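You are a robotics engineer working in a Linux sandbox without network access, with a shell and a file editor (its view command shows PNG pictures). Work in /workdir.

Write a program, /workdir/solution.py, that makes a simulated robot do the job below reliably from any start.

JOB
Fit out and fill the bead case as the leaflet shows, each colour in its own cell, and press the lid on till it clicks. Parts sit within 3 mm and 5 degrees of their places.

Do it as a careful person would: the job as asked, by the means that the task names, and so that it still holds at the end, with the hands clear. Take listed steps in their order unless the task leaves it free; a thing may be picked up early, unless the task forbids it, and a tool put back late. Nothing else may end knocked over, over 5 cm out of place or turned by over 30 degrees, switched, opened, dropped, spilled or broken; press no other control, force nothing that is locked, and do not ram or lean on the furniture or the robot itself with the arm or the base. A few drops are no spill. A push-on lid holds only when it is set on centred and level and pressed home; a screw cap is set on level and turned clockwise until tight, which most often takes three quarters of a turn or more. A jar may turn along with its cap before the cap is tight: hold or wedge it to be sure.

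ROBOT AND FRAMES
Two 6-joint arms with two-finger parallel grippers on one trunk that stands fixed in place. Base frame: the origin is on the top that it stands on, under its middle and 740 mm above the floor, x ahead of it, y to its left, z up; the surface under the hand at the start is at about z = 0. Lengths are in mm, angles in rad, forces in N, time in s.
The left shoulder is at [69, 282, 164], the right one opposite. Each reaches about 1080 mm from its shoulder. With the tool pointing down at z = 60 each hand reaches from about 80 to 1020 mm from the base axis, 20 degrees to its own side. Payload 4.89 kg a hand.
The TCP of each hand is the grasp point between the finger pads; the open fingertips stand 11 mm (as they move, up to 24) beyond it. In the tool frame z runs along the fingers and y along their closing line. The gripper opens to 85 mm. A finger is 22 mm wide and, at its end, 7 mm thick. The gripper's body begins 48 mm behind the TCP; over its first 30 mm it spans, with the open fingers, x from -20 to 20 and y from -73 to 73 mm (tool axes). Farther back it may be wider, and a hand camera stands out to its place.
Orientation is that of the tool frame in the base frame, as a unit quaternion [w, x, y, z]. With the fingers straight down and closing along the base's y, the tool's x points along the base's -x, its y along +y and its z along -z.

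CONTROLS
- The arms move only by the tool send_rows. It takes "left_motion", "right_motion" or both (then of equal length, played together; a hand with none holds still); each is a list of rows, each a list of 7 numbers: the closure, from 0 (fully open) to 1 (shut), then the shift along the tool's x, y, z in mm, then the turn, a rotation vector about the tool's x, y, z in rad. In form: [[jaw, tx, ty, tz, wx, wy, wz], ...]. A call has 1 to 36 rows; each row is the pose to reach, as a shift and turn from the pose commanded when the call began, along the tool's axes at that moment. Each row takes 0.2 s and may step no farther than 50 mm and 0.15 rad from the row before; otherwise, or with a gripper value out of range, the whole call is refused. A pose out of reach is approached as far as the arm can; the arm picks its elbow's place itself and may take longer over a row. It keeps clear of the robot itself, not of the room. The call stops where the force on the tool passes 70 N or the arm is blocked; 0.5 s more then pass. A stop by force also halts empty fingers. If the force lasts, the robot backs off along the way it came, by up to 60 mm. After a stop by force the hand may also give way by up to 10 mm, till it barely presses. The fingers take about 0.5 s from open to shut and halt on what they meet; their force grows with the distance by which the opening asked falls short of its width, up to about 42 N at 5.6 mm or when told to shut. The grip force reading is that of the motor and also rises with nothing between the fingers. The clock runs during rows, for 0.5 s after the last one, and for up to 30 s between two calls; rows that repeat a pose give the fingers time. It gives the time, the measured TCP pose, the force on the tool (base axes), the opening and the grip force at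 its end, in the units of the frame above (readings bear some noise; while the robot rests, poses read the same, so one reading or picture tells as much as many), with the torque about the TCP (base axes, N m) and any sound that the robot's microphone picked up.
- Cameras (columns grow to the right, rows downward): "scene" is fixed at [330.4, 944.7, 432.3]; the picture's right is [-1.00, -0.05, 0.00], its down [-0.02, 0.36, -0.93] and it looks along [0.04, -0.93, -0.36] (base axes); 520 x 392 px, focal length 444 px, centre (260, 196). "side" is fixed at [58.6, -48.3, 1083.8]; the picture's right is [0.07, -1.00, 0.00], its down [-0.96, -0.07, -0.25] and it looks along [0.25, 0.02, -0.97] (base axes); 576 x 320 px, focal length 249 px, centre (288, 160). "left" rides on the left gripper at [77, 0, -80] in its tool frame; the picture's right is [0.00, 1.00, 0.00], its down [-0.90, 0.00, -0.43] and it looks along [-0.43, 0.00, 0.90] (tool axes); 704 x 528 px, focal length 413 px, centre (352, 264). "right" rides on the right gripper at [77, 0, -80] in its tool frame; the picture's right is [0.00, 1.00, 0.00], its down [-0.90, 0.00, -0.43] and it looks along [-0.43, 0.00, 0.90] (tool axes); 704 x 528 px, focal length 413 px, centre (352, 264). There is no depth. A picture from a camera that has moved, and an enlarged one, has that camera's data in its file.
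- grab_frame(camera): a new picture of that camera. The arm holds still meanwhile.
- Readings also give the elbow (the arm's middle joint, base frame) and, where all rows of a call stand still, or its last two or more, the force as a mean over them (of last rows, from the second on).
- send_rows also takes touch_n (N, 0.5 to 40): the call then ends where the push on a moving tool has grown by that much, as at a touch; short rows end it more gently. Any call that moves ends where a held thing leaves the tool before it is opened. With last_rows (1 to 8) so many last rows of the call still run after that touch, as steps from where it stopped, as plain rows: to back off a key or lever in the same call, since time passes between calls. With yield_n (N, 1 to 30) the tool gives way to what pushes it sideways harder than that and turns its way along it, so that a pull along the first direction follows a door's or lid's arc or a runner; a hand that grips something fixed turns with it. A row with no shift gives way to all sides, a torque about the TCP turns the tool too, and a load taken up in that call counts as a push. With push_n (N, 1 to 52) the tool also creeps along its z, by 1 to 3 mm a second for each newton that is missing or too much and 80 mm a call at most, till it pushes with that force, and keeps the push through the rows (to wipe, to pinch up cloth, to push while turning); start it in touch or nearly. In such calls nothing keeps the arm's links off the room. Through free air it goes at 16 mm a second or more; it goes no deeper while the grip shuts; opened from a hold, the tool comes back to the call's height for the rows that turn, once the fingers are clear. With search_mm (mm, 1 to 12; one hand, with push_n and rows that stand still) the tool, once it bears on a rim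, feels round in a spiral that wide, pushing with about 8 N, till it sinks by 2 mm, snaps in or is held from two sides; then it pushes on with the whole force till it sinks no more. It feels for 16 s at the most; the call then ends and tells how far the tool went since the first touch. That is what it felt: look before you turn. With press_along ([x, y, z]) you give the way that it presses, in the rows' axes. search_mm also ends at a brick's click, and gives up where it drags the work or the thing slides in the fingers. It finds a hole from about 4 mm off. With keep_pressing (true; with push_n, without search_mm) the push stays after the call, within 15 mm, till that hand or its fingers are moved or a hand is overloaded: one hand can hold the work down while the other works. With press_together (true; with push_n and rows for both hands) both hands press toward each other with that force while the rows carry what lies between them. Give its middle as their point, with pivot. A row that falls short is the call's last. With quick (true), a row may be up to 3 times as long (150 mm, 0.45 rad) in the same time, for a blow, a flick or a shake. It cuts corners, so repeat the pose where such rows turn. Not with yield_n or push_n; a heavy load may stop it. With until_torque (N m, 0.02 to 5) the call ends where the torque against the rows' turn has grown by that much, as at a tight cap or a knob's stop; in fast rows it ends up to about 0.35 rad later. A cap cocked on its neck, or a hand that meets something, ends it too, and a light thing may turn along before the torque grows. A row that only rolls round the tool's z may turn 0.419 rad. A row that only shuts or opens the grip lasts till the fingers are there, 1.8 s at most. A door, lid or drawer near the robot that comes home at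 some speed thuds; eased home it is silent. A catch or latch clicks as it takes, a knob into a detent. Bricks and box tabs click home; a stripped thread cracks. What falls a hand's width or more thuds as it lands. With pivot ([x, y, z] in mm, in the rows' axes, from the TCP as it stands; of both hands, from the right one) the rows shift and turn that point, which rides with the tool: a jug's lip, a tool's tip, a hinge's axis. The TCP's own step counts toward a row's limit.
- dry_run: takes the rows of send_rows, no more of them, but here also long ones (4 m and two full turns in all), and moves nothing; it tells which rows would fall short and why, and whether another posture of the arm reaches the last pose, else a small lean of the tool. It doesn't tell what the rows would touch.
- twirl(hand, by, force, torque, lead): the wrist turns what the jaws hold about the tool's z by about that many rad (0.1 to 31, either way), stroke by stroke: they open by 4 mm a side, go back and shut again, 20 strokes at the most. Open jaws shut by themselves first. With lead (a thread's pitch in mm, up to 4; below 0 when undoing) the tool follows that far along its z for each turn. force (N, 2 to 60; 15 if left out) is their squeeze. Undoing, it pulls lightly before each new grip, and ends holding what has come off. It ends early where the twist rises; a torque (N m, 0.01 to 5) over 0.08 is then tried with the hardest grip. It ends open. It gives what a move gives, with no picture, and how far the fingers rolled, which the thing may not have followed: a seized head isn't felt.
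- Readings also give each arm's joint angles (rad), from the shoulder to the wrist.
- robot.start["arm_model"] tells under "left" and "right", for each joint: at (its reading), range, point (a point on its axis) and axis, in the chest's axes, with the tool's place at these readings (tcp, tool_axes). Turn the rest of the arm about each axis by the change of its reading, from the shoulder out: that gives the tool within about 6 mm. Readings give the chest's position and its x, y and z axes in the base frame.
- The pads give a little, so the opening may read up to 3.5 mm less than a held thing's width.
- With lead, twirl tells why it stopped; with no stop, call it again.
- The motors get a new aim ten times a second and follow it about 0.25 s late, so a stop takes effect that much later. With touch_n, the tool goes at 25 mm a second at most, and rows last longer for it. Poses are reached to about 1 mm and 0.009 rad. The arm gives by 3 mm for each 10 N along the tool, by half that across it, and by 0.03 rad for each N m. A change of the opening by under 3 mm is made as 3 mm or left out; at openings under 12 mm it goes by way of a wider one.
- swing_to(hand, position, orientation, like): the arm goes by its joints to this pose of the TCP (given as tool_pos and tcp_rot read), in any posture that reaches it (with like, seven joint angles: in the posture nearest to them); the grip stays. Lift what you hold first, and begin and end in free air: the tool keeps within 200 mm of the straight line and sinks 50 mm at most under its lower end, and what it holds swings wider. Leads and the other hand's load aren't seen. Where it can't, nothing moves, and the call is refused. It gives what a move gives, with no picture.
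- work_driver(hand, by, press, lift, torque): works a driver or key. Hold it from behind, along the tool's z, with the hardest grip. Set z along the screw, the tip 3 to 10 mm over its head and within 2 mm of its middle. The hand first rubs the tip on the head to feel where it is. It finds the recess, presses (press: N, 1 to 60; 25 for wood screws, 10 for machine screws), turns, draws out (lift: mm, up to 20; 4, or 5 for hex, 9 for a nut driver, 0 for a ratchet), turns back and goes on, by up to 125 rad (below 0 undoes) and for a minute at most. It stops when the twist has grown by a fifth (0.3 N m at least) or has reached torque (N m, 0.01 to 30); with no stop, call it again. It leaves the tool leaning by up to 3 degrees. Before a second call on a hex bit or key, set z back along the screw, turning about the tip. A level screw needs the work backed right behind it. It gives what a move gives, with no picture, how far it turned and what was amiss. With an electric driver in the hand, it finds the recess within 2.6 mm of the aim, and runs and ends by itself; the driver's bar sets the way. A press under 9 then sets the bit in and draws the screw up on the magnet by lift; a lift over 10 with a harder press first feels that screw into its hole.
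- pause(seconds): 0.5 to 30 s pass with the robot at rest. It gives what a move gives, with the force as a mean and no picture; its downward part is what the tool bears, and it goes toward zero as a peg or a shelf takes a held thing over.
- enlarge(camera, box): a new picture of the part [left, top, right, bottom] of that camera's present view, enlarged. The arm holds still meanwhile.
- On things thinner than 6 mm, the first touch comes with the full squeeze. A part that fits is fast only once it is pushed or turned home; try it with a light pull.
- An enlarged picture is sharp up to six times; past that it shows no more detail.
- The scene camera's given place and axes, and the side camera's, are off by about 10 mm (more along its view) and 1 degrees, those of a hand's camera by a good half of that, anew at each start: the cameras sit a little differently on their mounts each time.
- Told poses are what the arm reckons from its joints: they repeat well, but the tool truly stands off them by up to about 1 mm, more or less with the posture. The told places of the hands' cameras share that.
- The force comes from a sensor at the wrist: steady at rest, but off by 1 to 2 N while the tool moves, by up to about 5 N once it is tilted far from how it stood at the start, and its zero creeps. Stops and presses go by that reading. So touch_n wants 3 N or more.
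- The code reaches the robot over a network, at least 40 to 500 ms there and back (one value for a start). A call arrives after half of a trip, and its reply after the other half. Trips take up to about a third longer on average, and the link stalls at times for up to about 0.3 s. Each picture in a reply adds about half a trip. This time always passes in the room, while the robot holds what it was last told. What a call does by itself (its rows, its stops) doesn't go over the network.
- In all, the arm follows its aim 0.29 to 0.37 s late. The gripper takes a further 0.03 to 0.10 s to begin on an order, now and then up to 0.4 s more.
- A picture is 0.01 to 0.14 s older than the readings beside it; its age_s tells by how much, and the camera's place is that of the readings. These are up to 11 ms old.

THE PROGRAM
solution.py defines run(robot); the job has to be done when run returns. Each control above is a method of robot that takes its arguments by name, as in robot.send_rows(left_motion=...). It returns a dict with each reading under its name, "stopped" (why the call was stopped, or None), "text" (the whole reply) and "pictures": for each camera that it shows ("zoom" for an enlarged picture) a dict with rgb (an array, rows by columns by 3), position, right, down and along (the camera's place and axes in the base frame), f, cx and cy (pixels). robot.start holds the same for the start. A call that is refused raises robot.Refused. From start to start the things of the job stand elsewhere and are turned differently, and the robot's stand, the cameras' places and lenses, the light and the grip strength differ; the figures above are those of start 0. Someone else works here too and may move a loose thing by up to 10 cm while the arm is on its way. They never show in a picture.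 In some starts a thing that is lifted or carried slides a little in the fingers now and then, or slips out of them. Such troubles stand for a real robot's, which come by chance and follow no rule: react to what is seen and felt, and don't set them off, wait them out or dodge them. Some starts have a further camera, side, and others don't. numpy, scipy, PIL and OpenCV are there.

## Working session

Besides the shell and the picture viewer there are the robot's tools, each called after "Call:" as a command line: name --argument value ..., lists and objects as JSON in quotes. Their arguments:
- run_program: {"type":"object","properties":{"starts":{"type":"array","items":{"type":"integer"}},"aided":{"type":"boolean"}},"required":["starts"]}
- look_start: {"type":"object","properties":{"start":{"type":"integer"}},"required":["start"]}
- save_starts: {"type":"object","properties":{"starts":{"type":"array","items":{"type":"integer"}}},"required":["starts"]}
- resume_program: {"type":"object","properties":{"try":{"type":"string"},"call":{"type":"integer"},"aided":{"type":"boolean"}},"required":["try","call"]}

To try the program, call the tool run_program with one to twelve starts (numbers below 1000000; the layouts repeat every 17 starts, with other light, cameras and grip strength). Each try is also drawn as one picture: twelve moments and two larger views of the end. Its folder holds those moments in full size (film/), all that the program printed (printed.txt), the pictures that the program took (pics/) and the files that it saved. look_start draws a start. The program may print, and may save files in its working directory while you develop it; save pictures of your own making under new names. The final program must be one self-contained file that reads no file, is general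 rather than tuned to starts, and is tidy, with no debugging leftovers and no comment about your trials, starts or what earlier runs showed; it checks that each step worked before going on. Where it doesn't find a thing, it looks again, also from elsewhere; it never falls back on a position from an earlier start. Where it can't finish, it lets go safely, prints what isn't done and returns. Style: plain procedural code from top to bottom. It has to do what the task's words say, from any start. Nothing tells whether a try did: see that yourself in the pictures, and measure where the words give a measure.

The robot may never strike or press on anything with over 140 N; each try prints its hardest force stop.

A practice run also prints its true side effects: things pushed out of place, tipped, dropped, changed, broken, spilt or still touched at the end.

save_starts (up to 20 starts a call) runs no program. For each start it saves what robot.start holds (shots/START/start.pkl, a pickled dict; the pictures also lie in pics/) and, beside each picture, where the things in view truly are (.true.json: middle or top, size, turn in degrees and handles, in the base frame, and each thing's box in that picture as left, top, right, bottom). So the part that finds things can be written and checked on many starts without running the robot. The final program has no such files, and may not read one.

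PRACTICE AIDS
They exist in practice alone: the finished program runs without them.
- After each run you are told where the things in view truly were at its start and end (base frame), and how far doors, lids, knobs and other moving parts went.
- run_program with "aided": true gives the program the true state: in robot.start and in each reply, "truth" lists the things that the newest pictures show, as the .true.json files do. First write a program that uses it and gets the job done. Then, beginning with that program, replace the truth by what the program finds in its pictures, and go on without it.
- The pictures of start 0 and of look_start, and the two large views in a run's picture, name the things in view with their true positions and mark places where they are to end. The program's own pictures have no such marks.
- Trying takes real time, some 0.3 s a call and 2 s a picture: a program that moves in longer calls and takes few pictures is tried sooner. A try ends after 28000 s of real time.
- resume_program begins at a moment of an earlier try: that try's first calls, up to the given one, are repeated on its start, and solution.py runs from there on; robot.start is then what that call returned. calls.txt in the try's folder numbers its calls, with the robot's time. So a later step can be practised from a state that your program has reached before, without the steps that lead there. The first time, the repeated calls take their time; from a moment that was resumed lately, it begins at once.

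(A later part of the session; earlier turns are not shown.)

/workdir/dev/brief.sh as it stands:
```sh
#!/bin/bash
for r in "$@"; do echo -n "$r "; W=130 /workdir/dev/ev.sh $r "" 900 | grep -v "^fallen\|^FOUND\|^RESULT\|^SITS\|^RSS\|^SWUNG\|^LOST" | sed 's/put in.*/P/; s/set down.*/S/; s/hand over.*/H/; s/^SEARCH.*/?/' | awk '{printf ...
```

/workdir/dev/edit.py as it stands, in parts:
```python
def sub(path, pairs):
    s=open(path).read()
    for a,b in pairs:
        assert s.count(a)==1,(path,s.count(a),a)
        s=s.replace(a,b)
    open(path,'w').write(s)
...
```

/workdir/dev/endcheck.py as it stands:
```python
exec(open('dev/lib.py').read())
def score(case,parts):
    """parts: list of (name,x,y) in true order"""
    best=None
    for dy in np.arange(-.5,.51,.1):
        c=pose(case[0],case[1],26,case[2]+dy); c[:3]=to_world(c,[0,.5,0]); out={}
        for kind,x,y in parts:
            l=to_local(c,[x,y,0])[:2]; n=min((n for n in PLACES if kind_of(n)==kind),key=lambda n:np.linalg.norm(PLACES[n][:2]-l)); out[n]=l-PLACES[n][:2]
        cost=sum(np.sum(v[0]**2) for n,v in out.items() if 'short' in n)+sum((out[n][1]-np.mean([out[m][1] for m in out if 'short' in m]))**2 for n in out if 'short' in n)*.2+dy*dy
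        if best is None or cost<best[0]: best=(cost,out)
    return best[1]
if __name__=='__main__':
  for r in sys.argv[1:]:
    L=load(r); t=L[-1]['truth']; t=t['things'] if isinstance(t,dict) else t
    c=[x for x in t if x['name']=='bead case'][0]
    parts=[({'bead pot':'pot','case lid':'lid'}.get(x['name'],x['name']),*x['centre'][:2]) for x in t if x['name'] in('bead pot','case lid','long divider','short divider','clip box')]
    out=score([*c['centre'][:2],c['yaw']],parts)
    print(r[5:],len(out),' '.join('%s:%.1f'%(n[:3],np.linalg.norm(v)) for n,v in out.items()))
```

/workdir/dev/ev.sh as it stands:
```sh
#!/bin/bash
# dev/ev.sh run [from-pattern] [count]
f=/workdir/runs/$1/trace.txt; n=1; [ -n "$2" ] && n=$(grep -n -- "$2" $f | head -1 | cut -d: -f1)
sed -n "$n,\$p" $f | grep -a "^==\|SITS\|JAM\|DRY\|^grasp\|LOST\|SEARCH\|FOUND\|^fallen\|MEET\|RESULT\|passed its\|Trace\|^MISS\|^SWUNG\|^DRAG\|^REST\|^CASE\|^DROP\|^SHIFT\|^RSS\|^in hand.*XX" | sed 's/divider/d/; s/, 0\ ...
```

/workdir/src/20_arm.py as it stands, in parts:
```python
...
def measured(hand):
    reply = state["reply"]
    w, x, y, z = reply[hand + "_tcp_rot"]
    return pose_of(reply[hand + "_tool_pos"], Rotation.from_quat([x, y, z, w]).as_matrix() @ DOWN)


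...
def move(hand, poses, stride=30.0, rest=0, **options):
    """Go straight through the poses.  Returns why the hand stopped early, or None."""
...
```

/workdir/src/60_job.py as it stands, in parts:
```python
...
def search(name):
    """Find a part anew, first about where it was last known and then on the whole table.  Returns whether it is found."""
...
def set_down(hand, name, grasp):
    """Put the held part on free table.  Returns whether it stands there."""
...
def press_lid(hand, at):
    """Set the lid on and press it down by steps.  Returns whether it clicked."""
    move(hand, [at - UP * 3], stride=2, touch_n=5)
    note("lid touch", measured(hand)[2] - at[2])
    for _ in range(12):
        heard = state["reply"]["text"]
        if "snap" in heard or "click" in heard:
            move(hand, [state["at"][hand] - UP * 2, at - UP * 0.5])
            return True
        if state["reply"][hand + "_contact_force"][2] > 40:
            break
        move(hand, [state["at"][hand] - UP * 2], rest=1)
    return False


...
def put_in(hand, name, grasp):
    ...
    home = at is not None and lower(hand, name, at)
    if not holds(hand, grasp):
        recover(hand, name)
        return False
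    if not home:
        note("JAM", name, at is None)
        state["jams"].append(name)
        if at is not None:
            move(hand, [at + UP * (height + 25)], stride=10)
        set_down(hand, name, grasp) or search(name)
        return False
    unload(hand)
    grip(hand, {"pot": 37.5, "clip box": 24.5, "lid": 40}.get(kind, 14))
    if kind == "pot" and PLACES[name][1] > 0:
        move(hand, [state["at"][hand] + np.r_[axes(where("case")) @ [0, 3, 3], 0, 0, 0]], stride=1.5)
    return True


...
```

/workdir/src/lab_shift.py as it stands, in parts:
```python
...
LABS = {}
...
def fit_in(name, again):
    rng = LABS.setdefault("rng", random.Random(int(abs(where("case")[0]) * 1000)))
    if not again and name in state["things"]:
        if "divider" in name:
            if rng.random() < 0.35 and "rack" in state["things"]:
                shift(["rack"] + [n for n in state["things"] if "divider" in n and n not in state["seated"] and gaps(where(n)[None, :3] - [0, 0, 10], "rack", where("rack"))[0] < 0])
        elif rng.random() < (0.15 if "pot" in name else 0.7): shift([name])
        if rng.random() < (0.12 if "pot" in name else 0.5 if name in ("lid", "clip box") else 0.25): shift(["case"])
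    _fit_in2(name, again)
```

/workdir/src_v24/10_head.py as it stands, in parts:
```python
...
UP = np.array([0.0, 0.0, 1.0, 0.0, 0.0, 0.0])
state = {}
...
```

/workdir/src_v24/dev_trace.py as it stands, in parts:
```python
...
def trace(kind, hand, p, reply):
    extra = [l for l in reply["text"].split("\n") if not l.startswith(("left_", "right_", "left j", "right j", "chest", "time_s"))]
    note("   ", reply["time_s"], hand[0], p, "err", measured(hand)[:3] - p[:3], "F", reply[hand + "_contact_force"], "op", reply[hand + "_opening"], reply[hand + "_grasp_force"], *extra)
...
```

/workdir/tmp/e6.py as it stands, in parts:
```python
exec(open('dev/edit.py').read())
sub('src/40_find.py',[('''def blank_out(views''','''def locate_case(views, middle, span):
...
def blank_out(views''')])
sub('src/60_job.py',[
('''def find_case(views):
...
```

```bash
cd /workdir; grep -a -h "^lid touch" runs/02[3-9]*/trace.txt runs/030_start8[59]/trace.txt | awk '{print $3}' | sort -n | tr '\n' ' '; echo; grep -a -A12 "^lid touch" runs/029_start80/trace.txt | cut -c1-170; grep -a -A9 "^lid touch" runs/030_start86/trace.txt | cut -c1-150 | head -22
```

```text
0.64 0.83 0.93 1.03 1.03 1.04 1.14 1.14 1.23 1.34 1.43 1.43 1.44 1.44 1.53 1.54 1.54 1.63 1.64 1.73 1.74 1.84 1.93 1.94 2.13 2.14 2.34 6.23 6.93 8.13 8.83 
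lid touch 1.03
    940.5 r [332.1, -2.2, 89.0, 89.7, 0.0, -0.0] err [-0.0, 0.6, 2.0] F [-1.4, 0.1, 5.0] op 14.0 41.0
    941.6 r [332.1, -2.2, 87.0, 89.7, 0.0, -0.0] err [0.2, 0.7, 3.9] F [-2.1, -0.7, 10.3] op 14.0 41.0
    942.7 r [332.1, -2.2, 85.0, 89.7, 0.0, -0.0] err [0.5, 0.9, 5.8] F [-2.7, -1.1, 12.6] op 14.0 41.1
    943.8 r [332.1, -2.2, 83.0, 89.7, 0.0, -0.0] err [0.5, 1.0, 7.6] F [-1.7, -2.3, 17.5] op 14.0 40.7
    944.9 r [332.1, -2.2, 81.0, 89.7, 0.0, -0.0] err [0.4, 0.8, 8.8] F [-1.9, -1.7, 21.1] op 14.0 40.9 heard: snap
    946.0 r [332.1, -2.2, 89.5, 89.7, 0.0, -0.0] err [0.4, 0.8, 0.3] F [-0.4, 0.4, 1.0] op 14.0 41.1
    947.5 r [332.1, -2.2, 89.5, 89.7, 0.0, -0.0] err [0.4, 0.7, 0.3] F [-0.6, -0.1, -0.3] op 39.8 0.1
    949.0 r [332.1, -2.2, 101.5, 89.7, 0.0, -0.0] err [0.1, 0.6, -0.6] F [-0.9, 0.4, -0.4] op 39.8 0.0
    950.1 r [332.1, -2.2, 146.5, 89.7, 0.0, -0.0] err [-0.2, 0.1, -0.1] F [-1.5, -0.3, -0.7] op 39.8 0.0
    951.4 r [332.0, -22.2, 176.5, 89.7, 0.0, 0.0] err [-1.0, -0.5, -0.3] F [-1.0, -0.1, -0.4] op 59.7 0.1
  pic 116 check right
SITS lid [1.1, 0.2, 0.0, 0.1, -0.0, 0.0] 0.83 | true [0.0, -0.5, 0.0] yaw 1.0 tilt 0
lid touch 3.74
    1419.1 r [370.7, 29.1, 91.7, 95.9, 0.0, -0.0] err [0.2, 0.3, 2.0] F [0.6, -0.5, 4.0] op 14.0 22.9
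    1420.4 r [370.7, 29.1, 89.7, 95.9, 0.0, -0.0] err [0.3, 0.4, 4.0] F [-1.9, -2.4, 9.3] op 14.0 22.5
    1421.6 r [370.7, 29.1, 87.7, 95.9, 0.0, -0.0] err [0.5, 0.6, 5.9] F [-2.8, -3.2, 14.5] op 14.0 23.1
    1422.8 r [370.7, 29.1, 85.7, 95.9, 0.0, -0.0] err [0.7, 0.9, 7.8] F [-1.0, -3.2, 18.9] op 14.0 22.2
    1424.1 r [370.7, 29.1, 83.7, 95.9, 0.0, -0.0] err [0.8, 1.0, 9.7] F [-2.2, -0.9, 21.5] op 14.0 22.1
    1425.4 r [370.7, 29.1, 81.7, 95.9, 0.0, -0.0] err [0.8, 1.3, 10.6] F [-3.2, -1.0, 24.7] op 14.0 23.0
    1426.6 r [370.7, 29.1, 79.7, 95.9, 0.0, -0.0] err [1.0, 1.1, 10.2] F [-2.7, -0.3, 22.7] op 13.6 22.7
    1427.9 r [370.7, 29.1, 77.7, 95.9, 0.0, -0.0] err [0.9, 1.2, 10.9] F [-3.9, -1.2, 24.7] op 13.6 23.1
    1429.1 r [370.7, 29.1, 75.7, 95.9, 0.0, -0.0] err [1.0, 1.5, 9.7] F [-3.2, -1.4, 22.8] op 13.6 23.1
--
lid touch 6.63
    1477.2 r [371.0, 28.0, 94.7, 96.0, 0.0, 0.0] err [0.5, 0.7, 2.2] F [-0.6, -0.2, 3.2] op 14.0 22.6
    1478.5 r [371.0, 28.0, 92.7, 96.0, 0.0, 0.0] err [0.5, 0.3, 1.5] F [-1.5, -0.5, 2.3] op 14.0 21.9
    1479.8 r [371.0, 28.0, 90.7, 96.0, 0.0, 0.0] err [0.5, 0.1, 2.7] F [-0.8, -2.0, 5.2] op 14.0 22.7
    1481.0 r [371.0, 28.0, 88.7, 96.0, 0.0, 0.0] err [0.6, 0.2, 4.7] F [-1.7, -2.4, 9.9] op 14.0 23.2
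    1482.3 r [371.0, 28.0, 86.7, 96.0, 0.0, 0.0] err [0.6, 0.4, 6.6] F [-2.7, -3.2, 14.8] op 14.0 22.6
    1483.5 r [371.0, 28.0, 84.7, 96.0, 0.0, 0.0] err [0.6, 0.5, 8.5] F [-1.0, -3.3, 19.0] op 14.0 22.6
    1484.8 r [371.0, 28.0, 82.7, 96.0, 0.0, 0.0] err [0.7, 0.6, 10.5] F [-1.9, -3.6, 23.7] op 14.0 22.6
    1486.0 r [371.0, 28.0, 80.7, 96.0, 0.0, 0.0] err [0.8, 1.0, 10.8] F [-3.3, -1.4, 24.8] op 14.0 22.7
    1487.3 r [371.0, 28.0, 78.7, 96.0, 0.0, 0.0] err [0.7, 1.2, 11.0] F [-3.9, -1.8, 24.5] op 13.6 22.6
--
```

```bash
cd /workdir; python - <<'E'
import glob,re,numpy as np
out=[]
for f in sorted(glob.glob('runs/01[5-9]*/trace.txt')+glob.glob('runs/0[23]*/trace.txt')):
    L=open(f,errors='ignore').read().split('\n')
    for i,l in enumerate(L):
        if l.startswith('lid touch'):
            F=[];snap=None
            for k,m in enumerate(L[i+1:i+14]):
                g=re.search(r'F \[(.*?)\] op (\S+) (\S+)(.*)',m)
                if not g: break
                F.append(eval(g[1])[2]); gf=float(g[3]) if k==0 else gf
                if 'snap' in m: snap=k+1; break
            out.append((gf,f[5:16],float(l.split()[2]),snap,max(F)))
for o in sorted(out):
    if o[0]<27 or o[3] is None or o[3]>7 or o[2]>3: print(o)
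print(len(out))
E
```

```text
(20.3, '019_start22', 0.44, 5, 20.5)
(20.4, '024_start46', 1.43, 5, 20.2)
(20.9, '028_start75', 1.14, 5, 21.5)
(22.0, '029_start84', 1.63, 5, 22.1)
(22.2, '030_start86', 0.73, 5, 17.9)
(22.4, '023_start37', 1.43, 5, 20.9)
(22.4, '030_start86', 3.03, None, 30.4)
(22.5, '030_start86', 3.34, None, 33.3)
(22.5, '030_start86', 6.23, None, 25.7)
(22.6, '030_start86', 6.63, None, 24.8)
(22.9, '030_start86', 3.74, None, 29.4)
(23.1, '030_start86', 6.81, None, 27.6)
(23.2, '030_start86', 3.63, None, 29.1)
(23.6, '024_start36', 1.23, 5, 21.1)
(23.9, '017_start2/', 1.63, 5, 20.4)
(24.6, '019_start23', 7.13, 8, 18.9)
(26.1, '025_start48', 1.64, 5, 21.3)
(26.1, '030_start85', 1.44, 5, 20.0)
(26.3, '028_start79', 1.14, 5, 20.6)
(26.5, '022_start27', 1.34, 5, 23.4)
(26.5, '024_start49', 6.23, 8, 23.6)
(30.5, '028_start78', 6.93, 8, 22.7)
(36.3, '030_start89', 8.13, 8, 20.9)
(38.7, '018_start6/', 6.14, 7, 16.5)
(42.1, '023_start44', 8.83, 8, 19.8)
57
```

```bash
cd /workdir; cat > tmp/e7.py <<'E'
exec(open('dev/edit.py').read())
sub('src/60_job.py',[
('''    for _ in range(12):
        heard = state["reply"]["text"]
        if "snap" in heard or "click" in heard:
            move(hand, [state["at"][hand] - UP * 2, at - UP * 0.5])
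            return True
        if state["reply"][hand + "_contact_force"][2] > 40:
''','''    for _ in range(18):
        heard = state["reply"]["text"]
        if "snap" in heard or "click" in heard:
            eased = at + UP * min(measured(hand)[2] - at[2] - 0.3, -0.5)
            move(hand, [state["at"][hand] - UP * 2, eased])
            return True
        if state["reply"][hand + "_contact_force"][2] > 36:
'''),
('''            move(hand, [at + UP * (height + 25)], stride=10)
        set_down(hand, name, grasp) or search(name)
''','''            move(hand, [at + UP * (height + 25)], stride=10)
        set_down(hand, name, grasp)
        search(name)
''')])
sub('src/lab_shift.py',[('''    rng = LABS.setdefault(''','''    if len(state["jams"]) > 5 or state["reply"]["time_s"] > 2800: raise RuntimeError("lab limit")
    rng = LABS.setdefault(''')])
E
python tmp/e7.py; dev/build.sh src/lab_shift.py; rm -f runs/030_*/log.pkl; df -h /workdir | tail -1
```

```text
/dev/vda        252G   20G   62G  25% /
```

Call:
run_program --starts '[86,87,88,90,91,92]' --aided true

```text
start 86: the program ran to its end; ended at 1411 s after 887 calls; force stops 0; side effects: none; picture: runs/031_start86/film.png
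truly, at the start (base frame, mm): bead case middle [370.0, 51.0, 26.0], turned -84.0 degrees; long divider middle [451.0, 260.0, 19.0], turned -105.0 degrees; long divider middle [419.0, 268.0, 19.0], turned -105.0 degrees; short divider middle [323.0, 294.0, 19.0], turned -105.0 degrees; short divider middle [355.0, 286.0, 19.0], turned -105.0 degrees; short divider middle [387.0, 277.0, 19.0], turned -105.0 degrees; bead pot middle [161.0, -278.0, 21.0], turned -66.0 degrees; bead pot middle [494.0, -28.0, 21.0], turned 143.0 degrees; bead pot middle [359.0, 391.0, 21.0], turned -81.0 degrees; bead pot middle [229.0, -288.0, 21.0], turned -134.0 degrees; bead pot middle [249.0, 62.0, 21.0], turned 125.0 degrees; bead pot middle [226.0, -56.0, 21.0], turned 163.0 degrees; bead pot middle [234.0, 261.0, 21.0], turned 98.0 degrees; bead pot middle [227.0, 368.0, 21.0], turned 18.0 degrees; clip box middle [134.0, 207.0, 20.0], turned -52.0 degrees; case lid middle [418.0, -183.0, 19.0], turned -100.0 degrees
truly, at the end (base frame, mm): bead case middle [371.0, 49.0, 26.0], turned -84.0 degrees; long divider middle [388.0, 51.0, 19.0], turned -84.0 degrees; long divider middle [337.0, 45.0, 19.0], turned -84.0 degrees; short divider middle [384.0, 50.0, 19.0], turned 6.0 degrees; short divider middle [380.0, 95.0, 19.0], turned 6.0 degrees; short divider middle [389.0, 6.0, 19.0], turned 6.0 degrees; bead pot middle [407.0, 120.0, 25.0], turned 17.0 degrees; bead pot middle [411.0, 76.0, 25.0], turned 77.0 degrees; bead pot middle [416.0, 30.0, 25.0], turned -138.0 degrees; bead pot middle [421.0, -14.0, 25.0], turned -73.0 degrees; bead pot middle [356.0, 116.0, 25.0], turned 64.0 degrees; bead pot middle [361.0, 70.0, 25.0], turned 105.0 degrees; bead pot middle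 [366.0, 25.0, 25.0], turned 41.0 degrees; bead pot middle [370.0, -19.0, 25.0], turned -22.0 degrees; clip box middle [317.0, 43.0, 24.0], turned -84.0 degrees; case lid middle [372.0, 49.0, 63.0], turned -84.0 degrees
The case is filled and its lid is on.

start 87: the program ran to its end; ended at 1584 s after 932 calls; force stops 0; side effects: kc pot green on the floor; picture: runs/031_start87/film.png
truly, at the start (base frame, mm): bead case middle [302.0, 44.0, 26.0], turned -86.0 degrees; long divider middle [405.0, 282.0, 19.0], turned -93.0 degrees; long divider middle [372.0, 284.0, 19.0], turned -93.0 degrees; short divider middle [273.0, 288.0, 19.0], turned -93.0 degrees; short divider middle [306.0, 287.0, 19.0], turned -93.0 degrees; short divider middle [339.0, 285.0, 19.0], turned -93.0 degrees; bead pot middle [65.0, -209.0, 21.0], turned 81.0 degrees; bead pot middle [418.0, -19.0, 21.0], turned 86.0 degrees; bead pot middle [151.0, 315.0, 21.0], turned -163.0 degrees; bead pot middle [82.0, -270.0, 21.0], turned -3.0 degrees; bead pot middle [182.0, 102.0, 21.0], turned 113.0 degrees; bead pot middle [52.0, 164.0, 21.0], turned 68.0 degrees; bead pot middle [100.0, -36.0, 21.0], turned 113.0 degrees; bead pot middle [118.0, 100.0, 21.0], turned 153.0 degrees; clip box middle [174.0, 195.0, 20.0], turned -176.0 degrees; case lid middle [337.0, -186.0, 19.0], turned -98.0 degrees
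truly, at the end (base frame, mm): bead case middle [304.0, 45.0, 26.0], turned -86.0 degrees; long divider middle [322.0, 46.0, 19.0], turned -86.0 degrees; long divider middle [271.0, 42.0, 19.0], turned -86.0 degrees; short divider middle [315.0, 91.0, 19.0], turned 5.0 degrees; short divider middle [321.0, 1.0, 19.0], turned 5.0 degrees; short divider middle [318.0, 46.0, 19.0], turned 4.0 degrees; bead pot middle [342.0, 117.0, 25.0], turned 151.0 degrees; bead pot middle [344.0, 71.0, 25.0], turned 30.0 degrees; bead pot middle [349.0, 25.0, 25.0], turned 109.0 degrees; bead pot middle [182.0, 102.0, 21.0], turned 113.0 degrees; bead pot middle [52.0, 164.0, 21.0], turned 68.0 degrees; bead pot middle [100.0, -36.0, 21.0], turned 113.0 degrees; bead pot middle [118.0, 100.0, 21.0], turned 153.0 degrees; clip box middle [174.0, 195.0, 20.0], turned -176.0 degrees; case lid middle [338.0, -186.0, 19.0], turned -98.0 degrees; band cup middle [403.0, 540.0, 13.0], turned -85.0 degrees
Not in place: green pot, teal pot, blue pot, purple pot, pink pot, clip box, lid

start 88: the program ran to its end; ended at 1238 s after 848 calls; force stops 0; side effects: none; picture: runs/031_start88/film.png
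truly, at the start (base frame, mm): bead case middle [347.0, -24.0, 26.0], turned 83.0 degrees; long divider middle [439.0, 236.0, 19.0], turned -114.0 degrees; long divider middle [409.0, 250.0, 19.0], turned -114.0 degrees; short divider middle [319.0, 290.0, 19.0], turned -114.0 degrees; short divider middle [349.0, 277.0, 19.0], turned -114.0 degrees; short divider middle [379.0, 263.0, 19.0], turned -114.0 degrees; bead pot middle [470.0, -123.0, 21.0], turned 92.0 degrees; bead pot middle [131.0, 47.0, 21.0], turned 26.0 degrees; bead pot middle [147.0, 303.0, 21.0], turned 97.0 degrees; bead pot middle [473.0, -11.0, 21.0], turned 91.0 degrees; bead pot middle [136.0, 135.0, 21.0], turned -152.0 degrees; bead pot middle [216.0, -308.0, 21.0], turned 152.0 degrees; bead pot middle [204.0, 28.0, 21.0], turned 81.0 degrees; bead pot middle [208.0, 279.0, 21.0], turned 2.0 degrees; clip box middle [150.0, -95.0, 20.0], turned 75.0 degrees; case lid middle [388.0, -324.0, 19.0], turned -90.0 degrees
truly, at the end (base frame, mm): bead case middle [347.0, -25.0, 26.0], turned 84.0 degrees; long divider middle [329.0, -24.0, 19.0], turned -96.0 degrees; long divider middle [380.0, -29.0, 19.0], turned -96.0 degrees; short divider middle [333.0, -24.0, 19.0], turned 173.0 degrees; short divider middle [338.0, 21.0, 19.0], turned 174.0 degrees; short divider middle [328.0, -69.0, 19.0], turned 174.0 degrees; bead pot middle [296.0, -87.0, 25.0], turned 148.0 degrees; bead pot middle [302.0, -42.0, 25.0], turned 76.0 degrees; bead pot middle [307.0, 2.0, 25.0], turned 16.0 degrees; bead pot middle [311.0, 47.0, 25.0], turned 27.0 degrees; bead pot middle [348.0, -93.0, 25.0], turned 138.0 degrees; bead pot middle [352.0, -48.0, 25.0], turned -168.0 degrees; bead pot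 middle [357.0, -4.0, 25.0], turned 135.0 degrees; bead pot middle [362.0, 42.0, 25.0], turned -64.0 degrees; clip box middle [401.0, -31.0, 24.0], turned 84.0 degrees; case lid middle [346.0, -25.0, 63.0], turned -96.0 degrees
The case is filled and its lid is on.

start 90: the program ran to its end; ended at 1398 s after 918 calls; force stops 0; side effects: none; picture: runs/031_start90/film.png
truly, at the start (base frame, mm): bead case middle [271.0, 49.0, 26.0], turned -87.0 degrees; long divider middle [397.0, 315.0, 19.0], turned -92.0 degrees; long divider middle [364.0, 316.0, 19.0], turned -92.0 degrees; short divider middle [265.0, 319.0, 19.0], turned -92.0 degrees; short divider middle [298.0, 318.0, 19.0], turned -92.0 degrees; short divider middle [331.0, 317.0, 19.0], turned -92.0 degrees; bead pot middle [78.0, -157.0, 21.0], turned -91.0 degrees; bead pot middle [336.0, -92.0, 21.0], turned -5.0 degrees; bead pot middle [150.0, 240.0, 21.0], turned 93.0 degrees; bead pot middle [143.0, -70.0, 21.0], turned 109.0 degrees; bead pot middle [67.0, 280.0, 21.0], turned 88.0 degrees; bead pot middle [269.0, -171.0, 21.0], turned -56.0 degrees; bead pot middle [398.0, 116.0, 21.0], turned -112.0 degrees; bead pot middle [473.0, 388.0, 21.0], turned 148.0 degrees; clip box middle [135.0, 60.0, 20.0], turned 112.0 degrees; case lid middle [302.0, -318.0, 19.0], turned 177.0 degrees
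truly, at the end (base frame, mm): bead case middle [272.0, 51.0, 26.0], turned -87.0 degrees; long divider middle [290.0, 51.0, 19.0], turned -88.0 degrees; long divider middle [239.0, 49.0, 19.0], turned -88.0 degrees; short divider middle [288.0, 6.0, 19.0], turned 2.0 degrees; short divider middle [286.0, 51.0, 19.0], turned 2.0 degrees; short divider middle [284.0, 96.0, 19.0], turned 3.0 degrees; bead pot middle [312.0, 119.0, 25.0], turned -31.0 degrees; bead pot middle [315.0, 74.0, 25.0], turned 59.0 degrees; bead pot middle [316.0, 31.0, 25.0], turned 36.0 degrees; bead pot middle [318.0, -16.0, 25.0], turned 171.0 degrees; bead pot middle [262.0, 118.0, 25.0], turned 15.0 degrees; bead pot middle [263.0, 73.0, 25.0], turned 17.0 degrees; bead pot middle [265.0, 28.0, 25.0], turned -170.0 degrees; bead pot middle [267.0, -18.0, 25.0], turned 76.0 degrees; clip box middle [218.0, 48.0, 24.0], turned 93.0 degrees; case lid middle [273.0, 51.0, 63.0], turned -88.0 degrees
The case is filled and its lid is on.

start 91: the program ran to its end; ended at 1701 s after 1096 calls; force stops 0; side effects: none; picture: runs/031_start91/film.png
truly, at the start (base frame, mm): bead case middle [346.0, 95.0, 26.0], turned -89.0 degrees; long divider middle [440.0, 296.0, 19.0], turned -106.0 degrees; long divider middle [409.0, 305.0, 19.0], turned -106.0 degrees; short divider middle [313.0, 332.0, 19.0], turned -106.0 degrees; short divider middle [345.0, 323.0, 19.0], turned -106.0 degrees; short divider middle [377.0, 314.0, 19.0], turned -106.0 degrees; bead pot middle [145.0, -143.0, 21.0], turned 123.0 degrees; bead pot middle [482.0, 98.0, 21.0], turned -153.0 degrees; bead pot middle [276.0, -108.0, 21.0], turned 179.0 degrees; bead pot middle [156.0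, -250.0, 21.0], turned -87.0 degrees; bead pot middle [190.0, 314.0, 21.0], turned 156.0 degrees; bead pot middle [471.0, 170.0, 21.0], turned 36.0 degrees; bead pot middle [390.0, -74.0, 21.0], turned 27.0 degrees; bead pot middle [252.0, 435.0, 21.0], turned -114.0 degrees; clip box middle [159.0, 65.0, 20.0], turned -44.0 degrees; case lid middle [395.0, -252.0, 19.0], turned -85.0 degrees
truly, at the end (base frame, mm): bead case middle [344.0, 95.0, 26.0], turned -88.0 degrees; long divider middle [311.0, 94.0, 19.0], turned -88.0 degrees; long divider middle [361.0, 95.0, 19.0], turned -88.0 degrees; short divider middle [359.0, 50.0, 19.0], turned 1.0 degrees; short divider middle [356.0, 140.0, 19.0], turned 1.0 degrees; short divider middle [358.0, 95.0, 19.0], turned 1.0 degrees; bead pot middle [385.0, 165.0, 25.0], turned 95.0 degrees; bead pot middle [386.0, 118.0, 25.0], turned 133.0 degrees; bead pot middle [387.0, 74.0, 25.0], turned 124.0 degrees; bead pot middle [389.0, 28.0, 25.0], turned -29.0 degrees; bead pot middle [335.0, 163.0, 25.0], turned 82.0 degrees; bead pot middle [335.0, 117.0, 25.0], turned -33.0 degrees; bead pot middle [337.0, 72.0, 25.0], turned -33.0 degrees; bead pot middle [339.0, 27.0, 25.0], turned 157.0 degrees; clip box middle [291.0, 93.0, 24.0], turned -89.0 degrees; case lid middle [345.0, 95.0, 63.0], turned -88.0 degrees
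The case is filled and its lid is on.

start 92: the program ran to its end; ended at 1811 s after 935 calls; force stops 0; side effects: none; picture: runs/031_start92/film.png
truly, at the start (base frame, mm): bead case middle [305.0, 49.0, 26.0], turned 81.0 degrees; long divider middle [451.0, 271.0, 19.0], turned -85.0 degrees; long divider middle [419.0, 269.0, 19.0], turned -85.0 degrees; short divider middle [320.0, 260.0, 19.0], turned -85.0 degrees; short divider middle [353.0, 263.0, 19.0], turned -85.0 degrees; short divider middle [386.0, 266.0, 19.0], turned -85.0 degrees; bead pot middle [102.0, 30.0, 21.0], turned 85.0 degrees; bead pot middle [169.0, 80.0, 21.0], turned -164.0 degrees; bead pot middle [437.0, 99.0, 21.0], turned -120.0 degrees; bead pot middle [128.0, -166.0, 21.0], turned -134.0 degrees; bead pot middle [223.0, 305.0, 21.0], turned -1.0 degrees; bead pot middle [397.0, -99.0, 21.0], turned 168.0 degrees; bead pot middle [20.0, 176.0, 21.0], turned 1.0 degrees; bead pot middle [166.0, 243.0, 21.0], turned -33.0 degrees; clip box middle [253.0, -93.0, 20.0], turned -2.0 degrees; case lid middle [369.0, -244.0, 19.0], turned 95.0 degrees
truly, at the end (base frame, mm): bead case middle [306.0, 48.0, 26.0], turned 81.0 degrees; long divider middle [289.0, 51.0, 19.0], turned 81.0 degrees; long divider middle [339.0, 43.0, 19.0], turned -99.0 degrees; short divider middle [300.0, 94.0, 19.0], turned 171.0 degrees; short divider middle [293.0, 50.0, 19.0], turned 171.0 degrees; short divider middle [286.0, 6.0, 19.0], turned 171.0 degrees; bead pot middle [253.0, -14.0, 25.0], turned 3.0 degrees; bead pot middle [261.0, 31.0, 25.0], turned 138.0 degrees; bead pot middle [268.0, 77.0, 25.0], turned 172.0 degrees; bead pot middle [274.0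, 121.0, 25.0], turned -87.0 degrees; bead pot middle [304.0, -21.0, 25.0], turned -68.0 degrees; bead pot middle [311.0, 24.0, 25.0], turned -139.0 degrees; bead pot middle [317.0, 68.0, 25.0], turned -68.0 degrees; bead pot middle [324.0, 114.0, 25.0], turned -87.0 degrees; clip box middle [361.0, 40.0, 24.0], turned 81.0 degrees; case lid middle [306.0, 48.0, 63.0], turned 81.0 degrees
The case is filled and its lid is on.
```

```bash
cd /workdir; dev/brief.sh $(ls runs | grep ^031) | grep .; python dev/endcheck.py runs/031_*
```

```text
031_start86 SHIF |long1: P CASE SHIF |long2: P ? P |short1: P |short2: P SHIF |short3: ? P CASE |red: S REST P |orange: P |yellow: P |green: S REST P |teal: P |blue: P |purple: P |pink: S REST P SHIF SHIF |clip: S ? S REST P CASE SHIF SHIF |lid: P ? P CASE 
031_start87 SHIF |long1: P CASE |long2: P SHIF |short1: ? P SHIF |short2: ? P |short3: ? P SHIF |red: P ? S REST P |orange: P |yellow: S REST P |green: S REST P ? |green: ? |green: ? DRY DRY |green: ? S ? DRY DRY DRY DRY DRY 
031_start88 |long1: P SHIF |long2: P CASE |short1: P SHIF SHIF |short2: ? P CASE |short3: ? P |red: P |orange: P SHIF |yellow: S ? S REST P |green: P CASE |teal: P |blue: S REST P SHIF |purple: P ? P |pink: S REST P CASE |clip: P SHIF |lid: P CASE 
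031_start90 |long1: P SHIF SHIF |long2: P CASE JAM REST ? P |short1: P SHIF |short2: P JAM REST ? P |short3: S REST ? P |red: P |orange: P SHIF |yellow: S ? S REST P |green: P |teal: S REST P |blue: P |purple: P SHIF |pink: P ? P SHIF |clip: P ? P |lid: P 
031_start91 SHIF |long1: P ? P CASE |long2: P ? P SHIF |short1: ? P CASE SHIF |short2: ? P SHIF SHIF |short3: ? P CASE SHIF |red: P CASE |orange: P ? P |yellow: P SHIF SHIF |green: P ? S REST P CASE |teal: S REST P |blue: P SHIF |purple: P CASE |pink: P SHIF |clip: P ? P SHIF SHIF |lid: P ? P CASE 
031_start92 |long1: P CASE JAM REST ? P SHIF |long2: P ? P ? H MEET |short1: P SHIF |short2: ? P |short3: P JAM REST ? P |red: P |orange: P |yellow: P |green: P |teal: S REST P |blue: P |purple: P |pink: S REST P |clip: P SHIF SHIF |lid: P ? P CASE 
031_start86 15 lon:0.4 lon:0.8 sho:0.7 sho:0.2 sho:0.4 red:0.8 ora:0.8 yel:1.1 gre:0.1 tea:0.5 blu:0.6 pur:1.0 pin:0.2 cli:0.5 lid:0.5
031_start87 12 lon:0.7 lon:0.8 sho:0.6 sho:0.3 sho:0.4 red:1.5 ora:1.7 yel:0.6 pin:201.2 tea:173.7 cli:171.5 lid:233.5
031_start88 15 lon:1.0 lon:0.7 sho:0.6 sho:0.1 sho:1.1 red:1.5 ora:1.1 yel:0.8 gre:0.4 tea:0.2 blu:0.7 pur:0.6 pin:0.5 cli:0.6 lid:0.5
031_start90 15 lon:1.0 lon:0.8 sho:0.8 sho:0.7 sho:0.7 red:1.6 ora:1.5 yel:0.6 gre:1.3 tea:1.0 blu:0.1 pur:0.2 pin:1.0 cli:0.6 lid:0.5
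031_start91 15 lon:0.6 lon:0.6 sho:0.4 sho:0.5 sho:0.6 red:1.1 ora:1.0 yel:1.0 gre:0.7 tea:1.2 blu:0.4 pur:0.4 pin:1.0 cli:1.1 lid:0.5
031_start92 15 lon:0.3 lon:0.3 sho:0.7 sho:0.5 sho:0.6 red:1.9 ora:2.0 yel:1.2 gre:0.7 tea:1.1 blu:0.8 pur:1.1 pin:0.6 cli:1.6 lid:0.5
```

```bash
cd /workdir; W=170 dev/ev.sh 031_start87 "== green" 90; ls runs | tail -8
```

```text
== green pot
grasp green pot right set down 52 [83.8, -265.6, 46.5, -105.1, -20.0, 0]
REST green pot [180.0, -180.0, 21.0, 15.0, 0, 0] [180.0, -176.5, 46.5, -90.0, -20.0, 0]
grasp green pot right put in 52 [180.0, -180.0, 56.7, 30.0, 0, 0]
LOST green pot [249.0, -121.8, 122.0, 56.9, 0.4, -4.2]
SEARCH green pot [251.0, -123.5, 86.4, 41.9, -0.7, -4.2]
fallen green pot 0.03 [452.7, -57.1, 78.4, 90.0, 45.0, 0]
fallen green pot 0.56 [231.3, 458.9, 16.2, 174.4, 80.5, 171.7]
fallen green pot 0.58 [354.0, 478.0, 17.3, -2.7, 77.6, -179.3]
fallen green pot 0.46 [275.1, 466.1, 3.5, 176.3, 55.4, -8.2]
fallen green pot 0.11 [614.6, 226.1, 35.5, 1.2, 50.2, 1.6]
== green pot
SEARCH green pot None
fallen green pot 0.52 [231.1, 459.2, 15.5, -168.5, 80.2, -170.6]
fallen green pot 0.39 [277.5, 470.8, 15.8, -4.6, 83.6, 6.8]
fallen green pot 0.1 [619.1, 223.3, 26.3, 0.3, 27.2, -13.6]
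== green pot
SEARCH green pot None
fallen green pot 0.54 [231.7, 457.9, 16.9, -167.0, 81.6, -169.6]
fallen green pot 0.56 [354.7, 468.6, 17.2, -1.3, 82.6, 178.1]
fallen green pot 0.58 [231.1, 461.6, 13.9, -167.5, 67.7, -173.6]
FOUND green pot [231.1, 461.6, 13.9, 5.6, 112.1, 0] | true [-207.4, -278.7, 7.1] yaw 62.4 tilt 0
DRY [243.7, 462.9, 101.3, 185.6, -2.1, 0] [240.9, 462.6, 38.3, 185.6, -2.1, 0] (row 3: the arm would meet the other arm; short by 4.0 mm and 0.0 rad; another posture of t
DRY [243.7, 462.9, 101.3, 185.6, -2.1, 0] [240.9, 462.6, 38.3, 185.6, -2.1, 0] (row 3: the arm would meet the other arm; short by 4.0 mm and 0.0 rad; another posture of t
== green pot
SEARCH green pot [231.1, 461.6, 13.9, 5.6, 112.1, 0]
fallen green pot 0.58 [305.6, 471.3, 13.4, -15.1, 82.5, 172.7]
fallen green pot 0.61 [230.2, 459.4, 13.5, -152.3, 87.8, -159.8]
FOUND green pot [259.9, 463.3, 12.4, -172.5, 87.9, 0] | true [-36.2, 354.1, 12.6] yaw -36.5 tilt 0
grasp green pot left set down 52 [256.0, 462.8, 27.7, 7.5, 22.1, 0]
SEARCH green pot [259.9, 463.3, 12.4, -172.5, 87.9, 0]
DRY [267.8, 403.8, 211.5, 97.5, -15.0, 0] [250.9, 462.2, 220.5, 187.5, 5.0, 0] (row 15: the arm would meet the robot's body; short by 3.0 mm and 0.087 rad; no clear postu
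DRY [267.8, 403.8, 211.5, 97.5, -15.0, 0] [250.9, 462.2, 220.5, 187.5, 5.0, 0] (row 16: the arm would meet the robot's body; short by 8.0 mm and 0.017 rad; no clear postu
DRY [267.8, 403.8, 211.5, 97.5, -15.0, 0] [250.9, 462.2, 220.5, 187.5, 5.0, 0] (row 16: the arm would meet the robot's body; short by 8.0 mm and 0.017 rad; no clear postu
DRY [267.8, 403.8, 211.5, 97.5, -15.0, 0] [250.9, 462.2, 220.5, 187.5, 5.0, 0] (row 16: the arm would meet the robot's body; short by 6.0 mm and 0.017 rad; no clear postu
DRY [267.8, 403.8, 211.5, 97.5, -15.0, 0] [250.9, 462.2, 220.5, 187.5, 5.0, 0] (row 16: the arm would meet the robot's body; short by 8.0 mm and 0.017 rad; no clear postu
fallen green pot 0.46 [278.1, 472.8, 11.4, -179.4, 83.3, -176.0]
fallen green pot 0.53 [231.4, 458.8, 15.9, -164.1, 81.9, -168.5]
fallen green pot 0.51 [355.0, 468.9, 16.9, -2.5, 83.2, 175.4]
fallen green pot 0.12 [618.7, 223.0, 26.0, 0.5, 31.2, -13.8]
RSS 339 CPU 154.6
030_start89
030_start90
031_start86
031_start87
031_start88
031_start90
031_start91
031_start92
```

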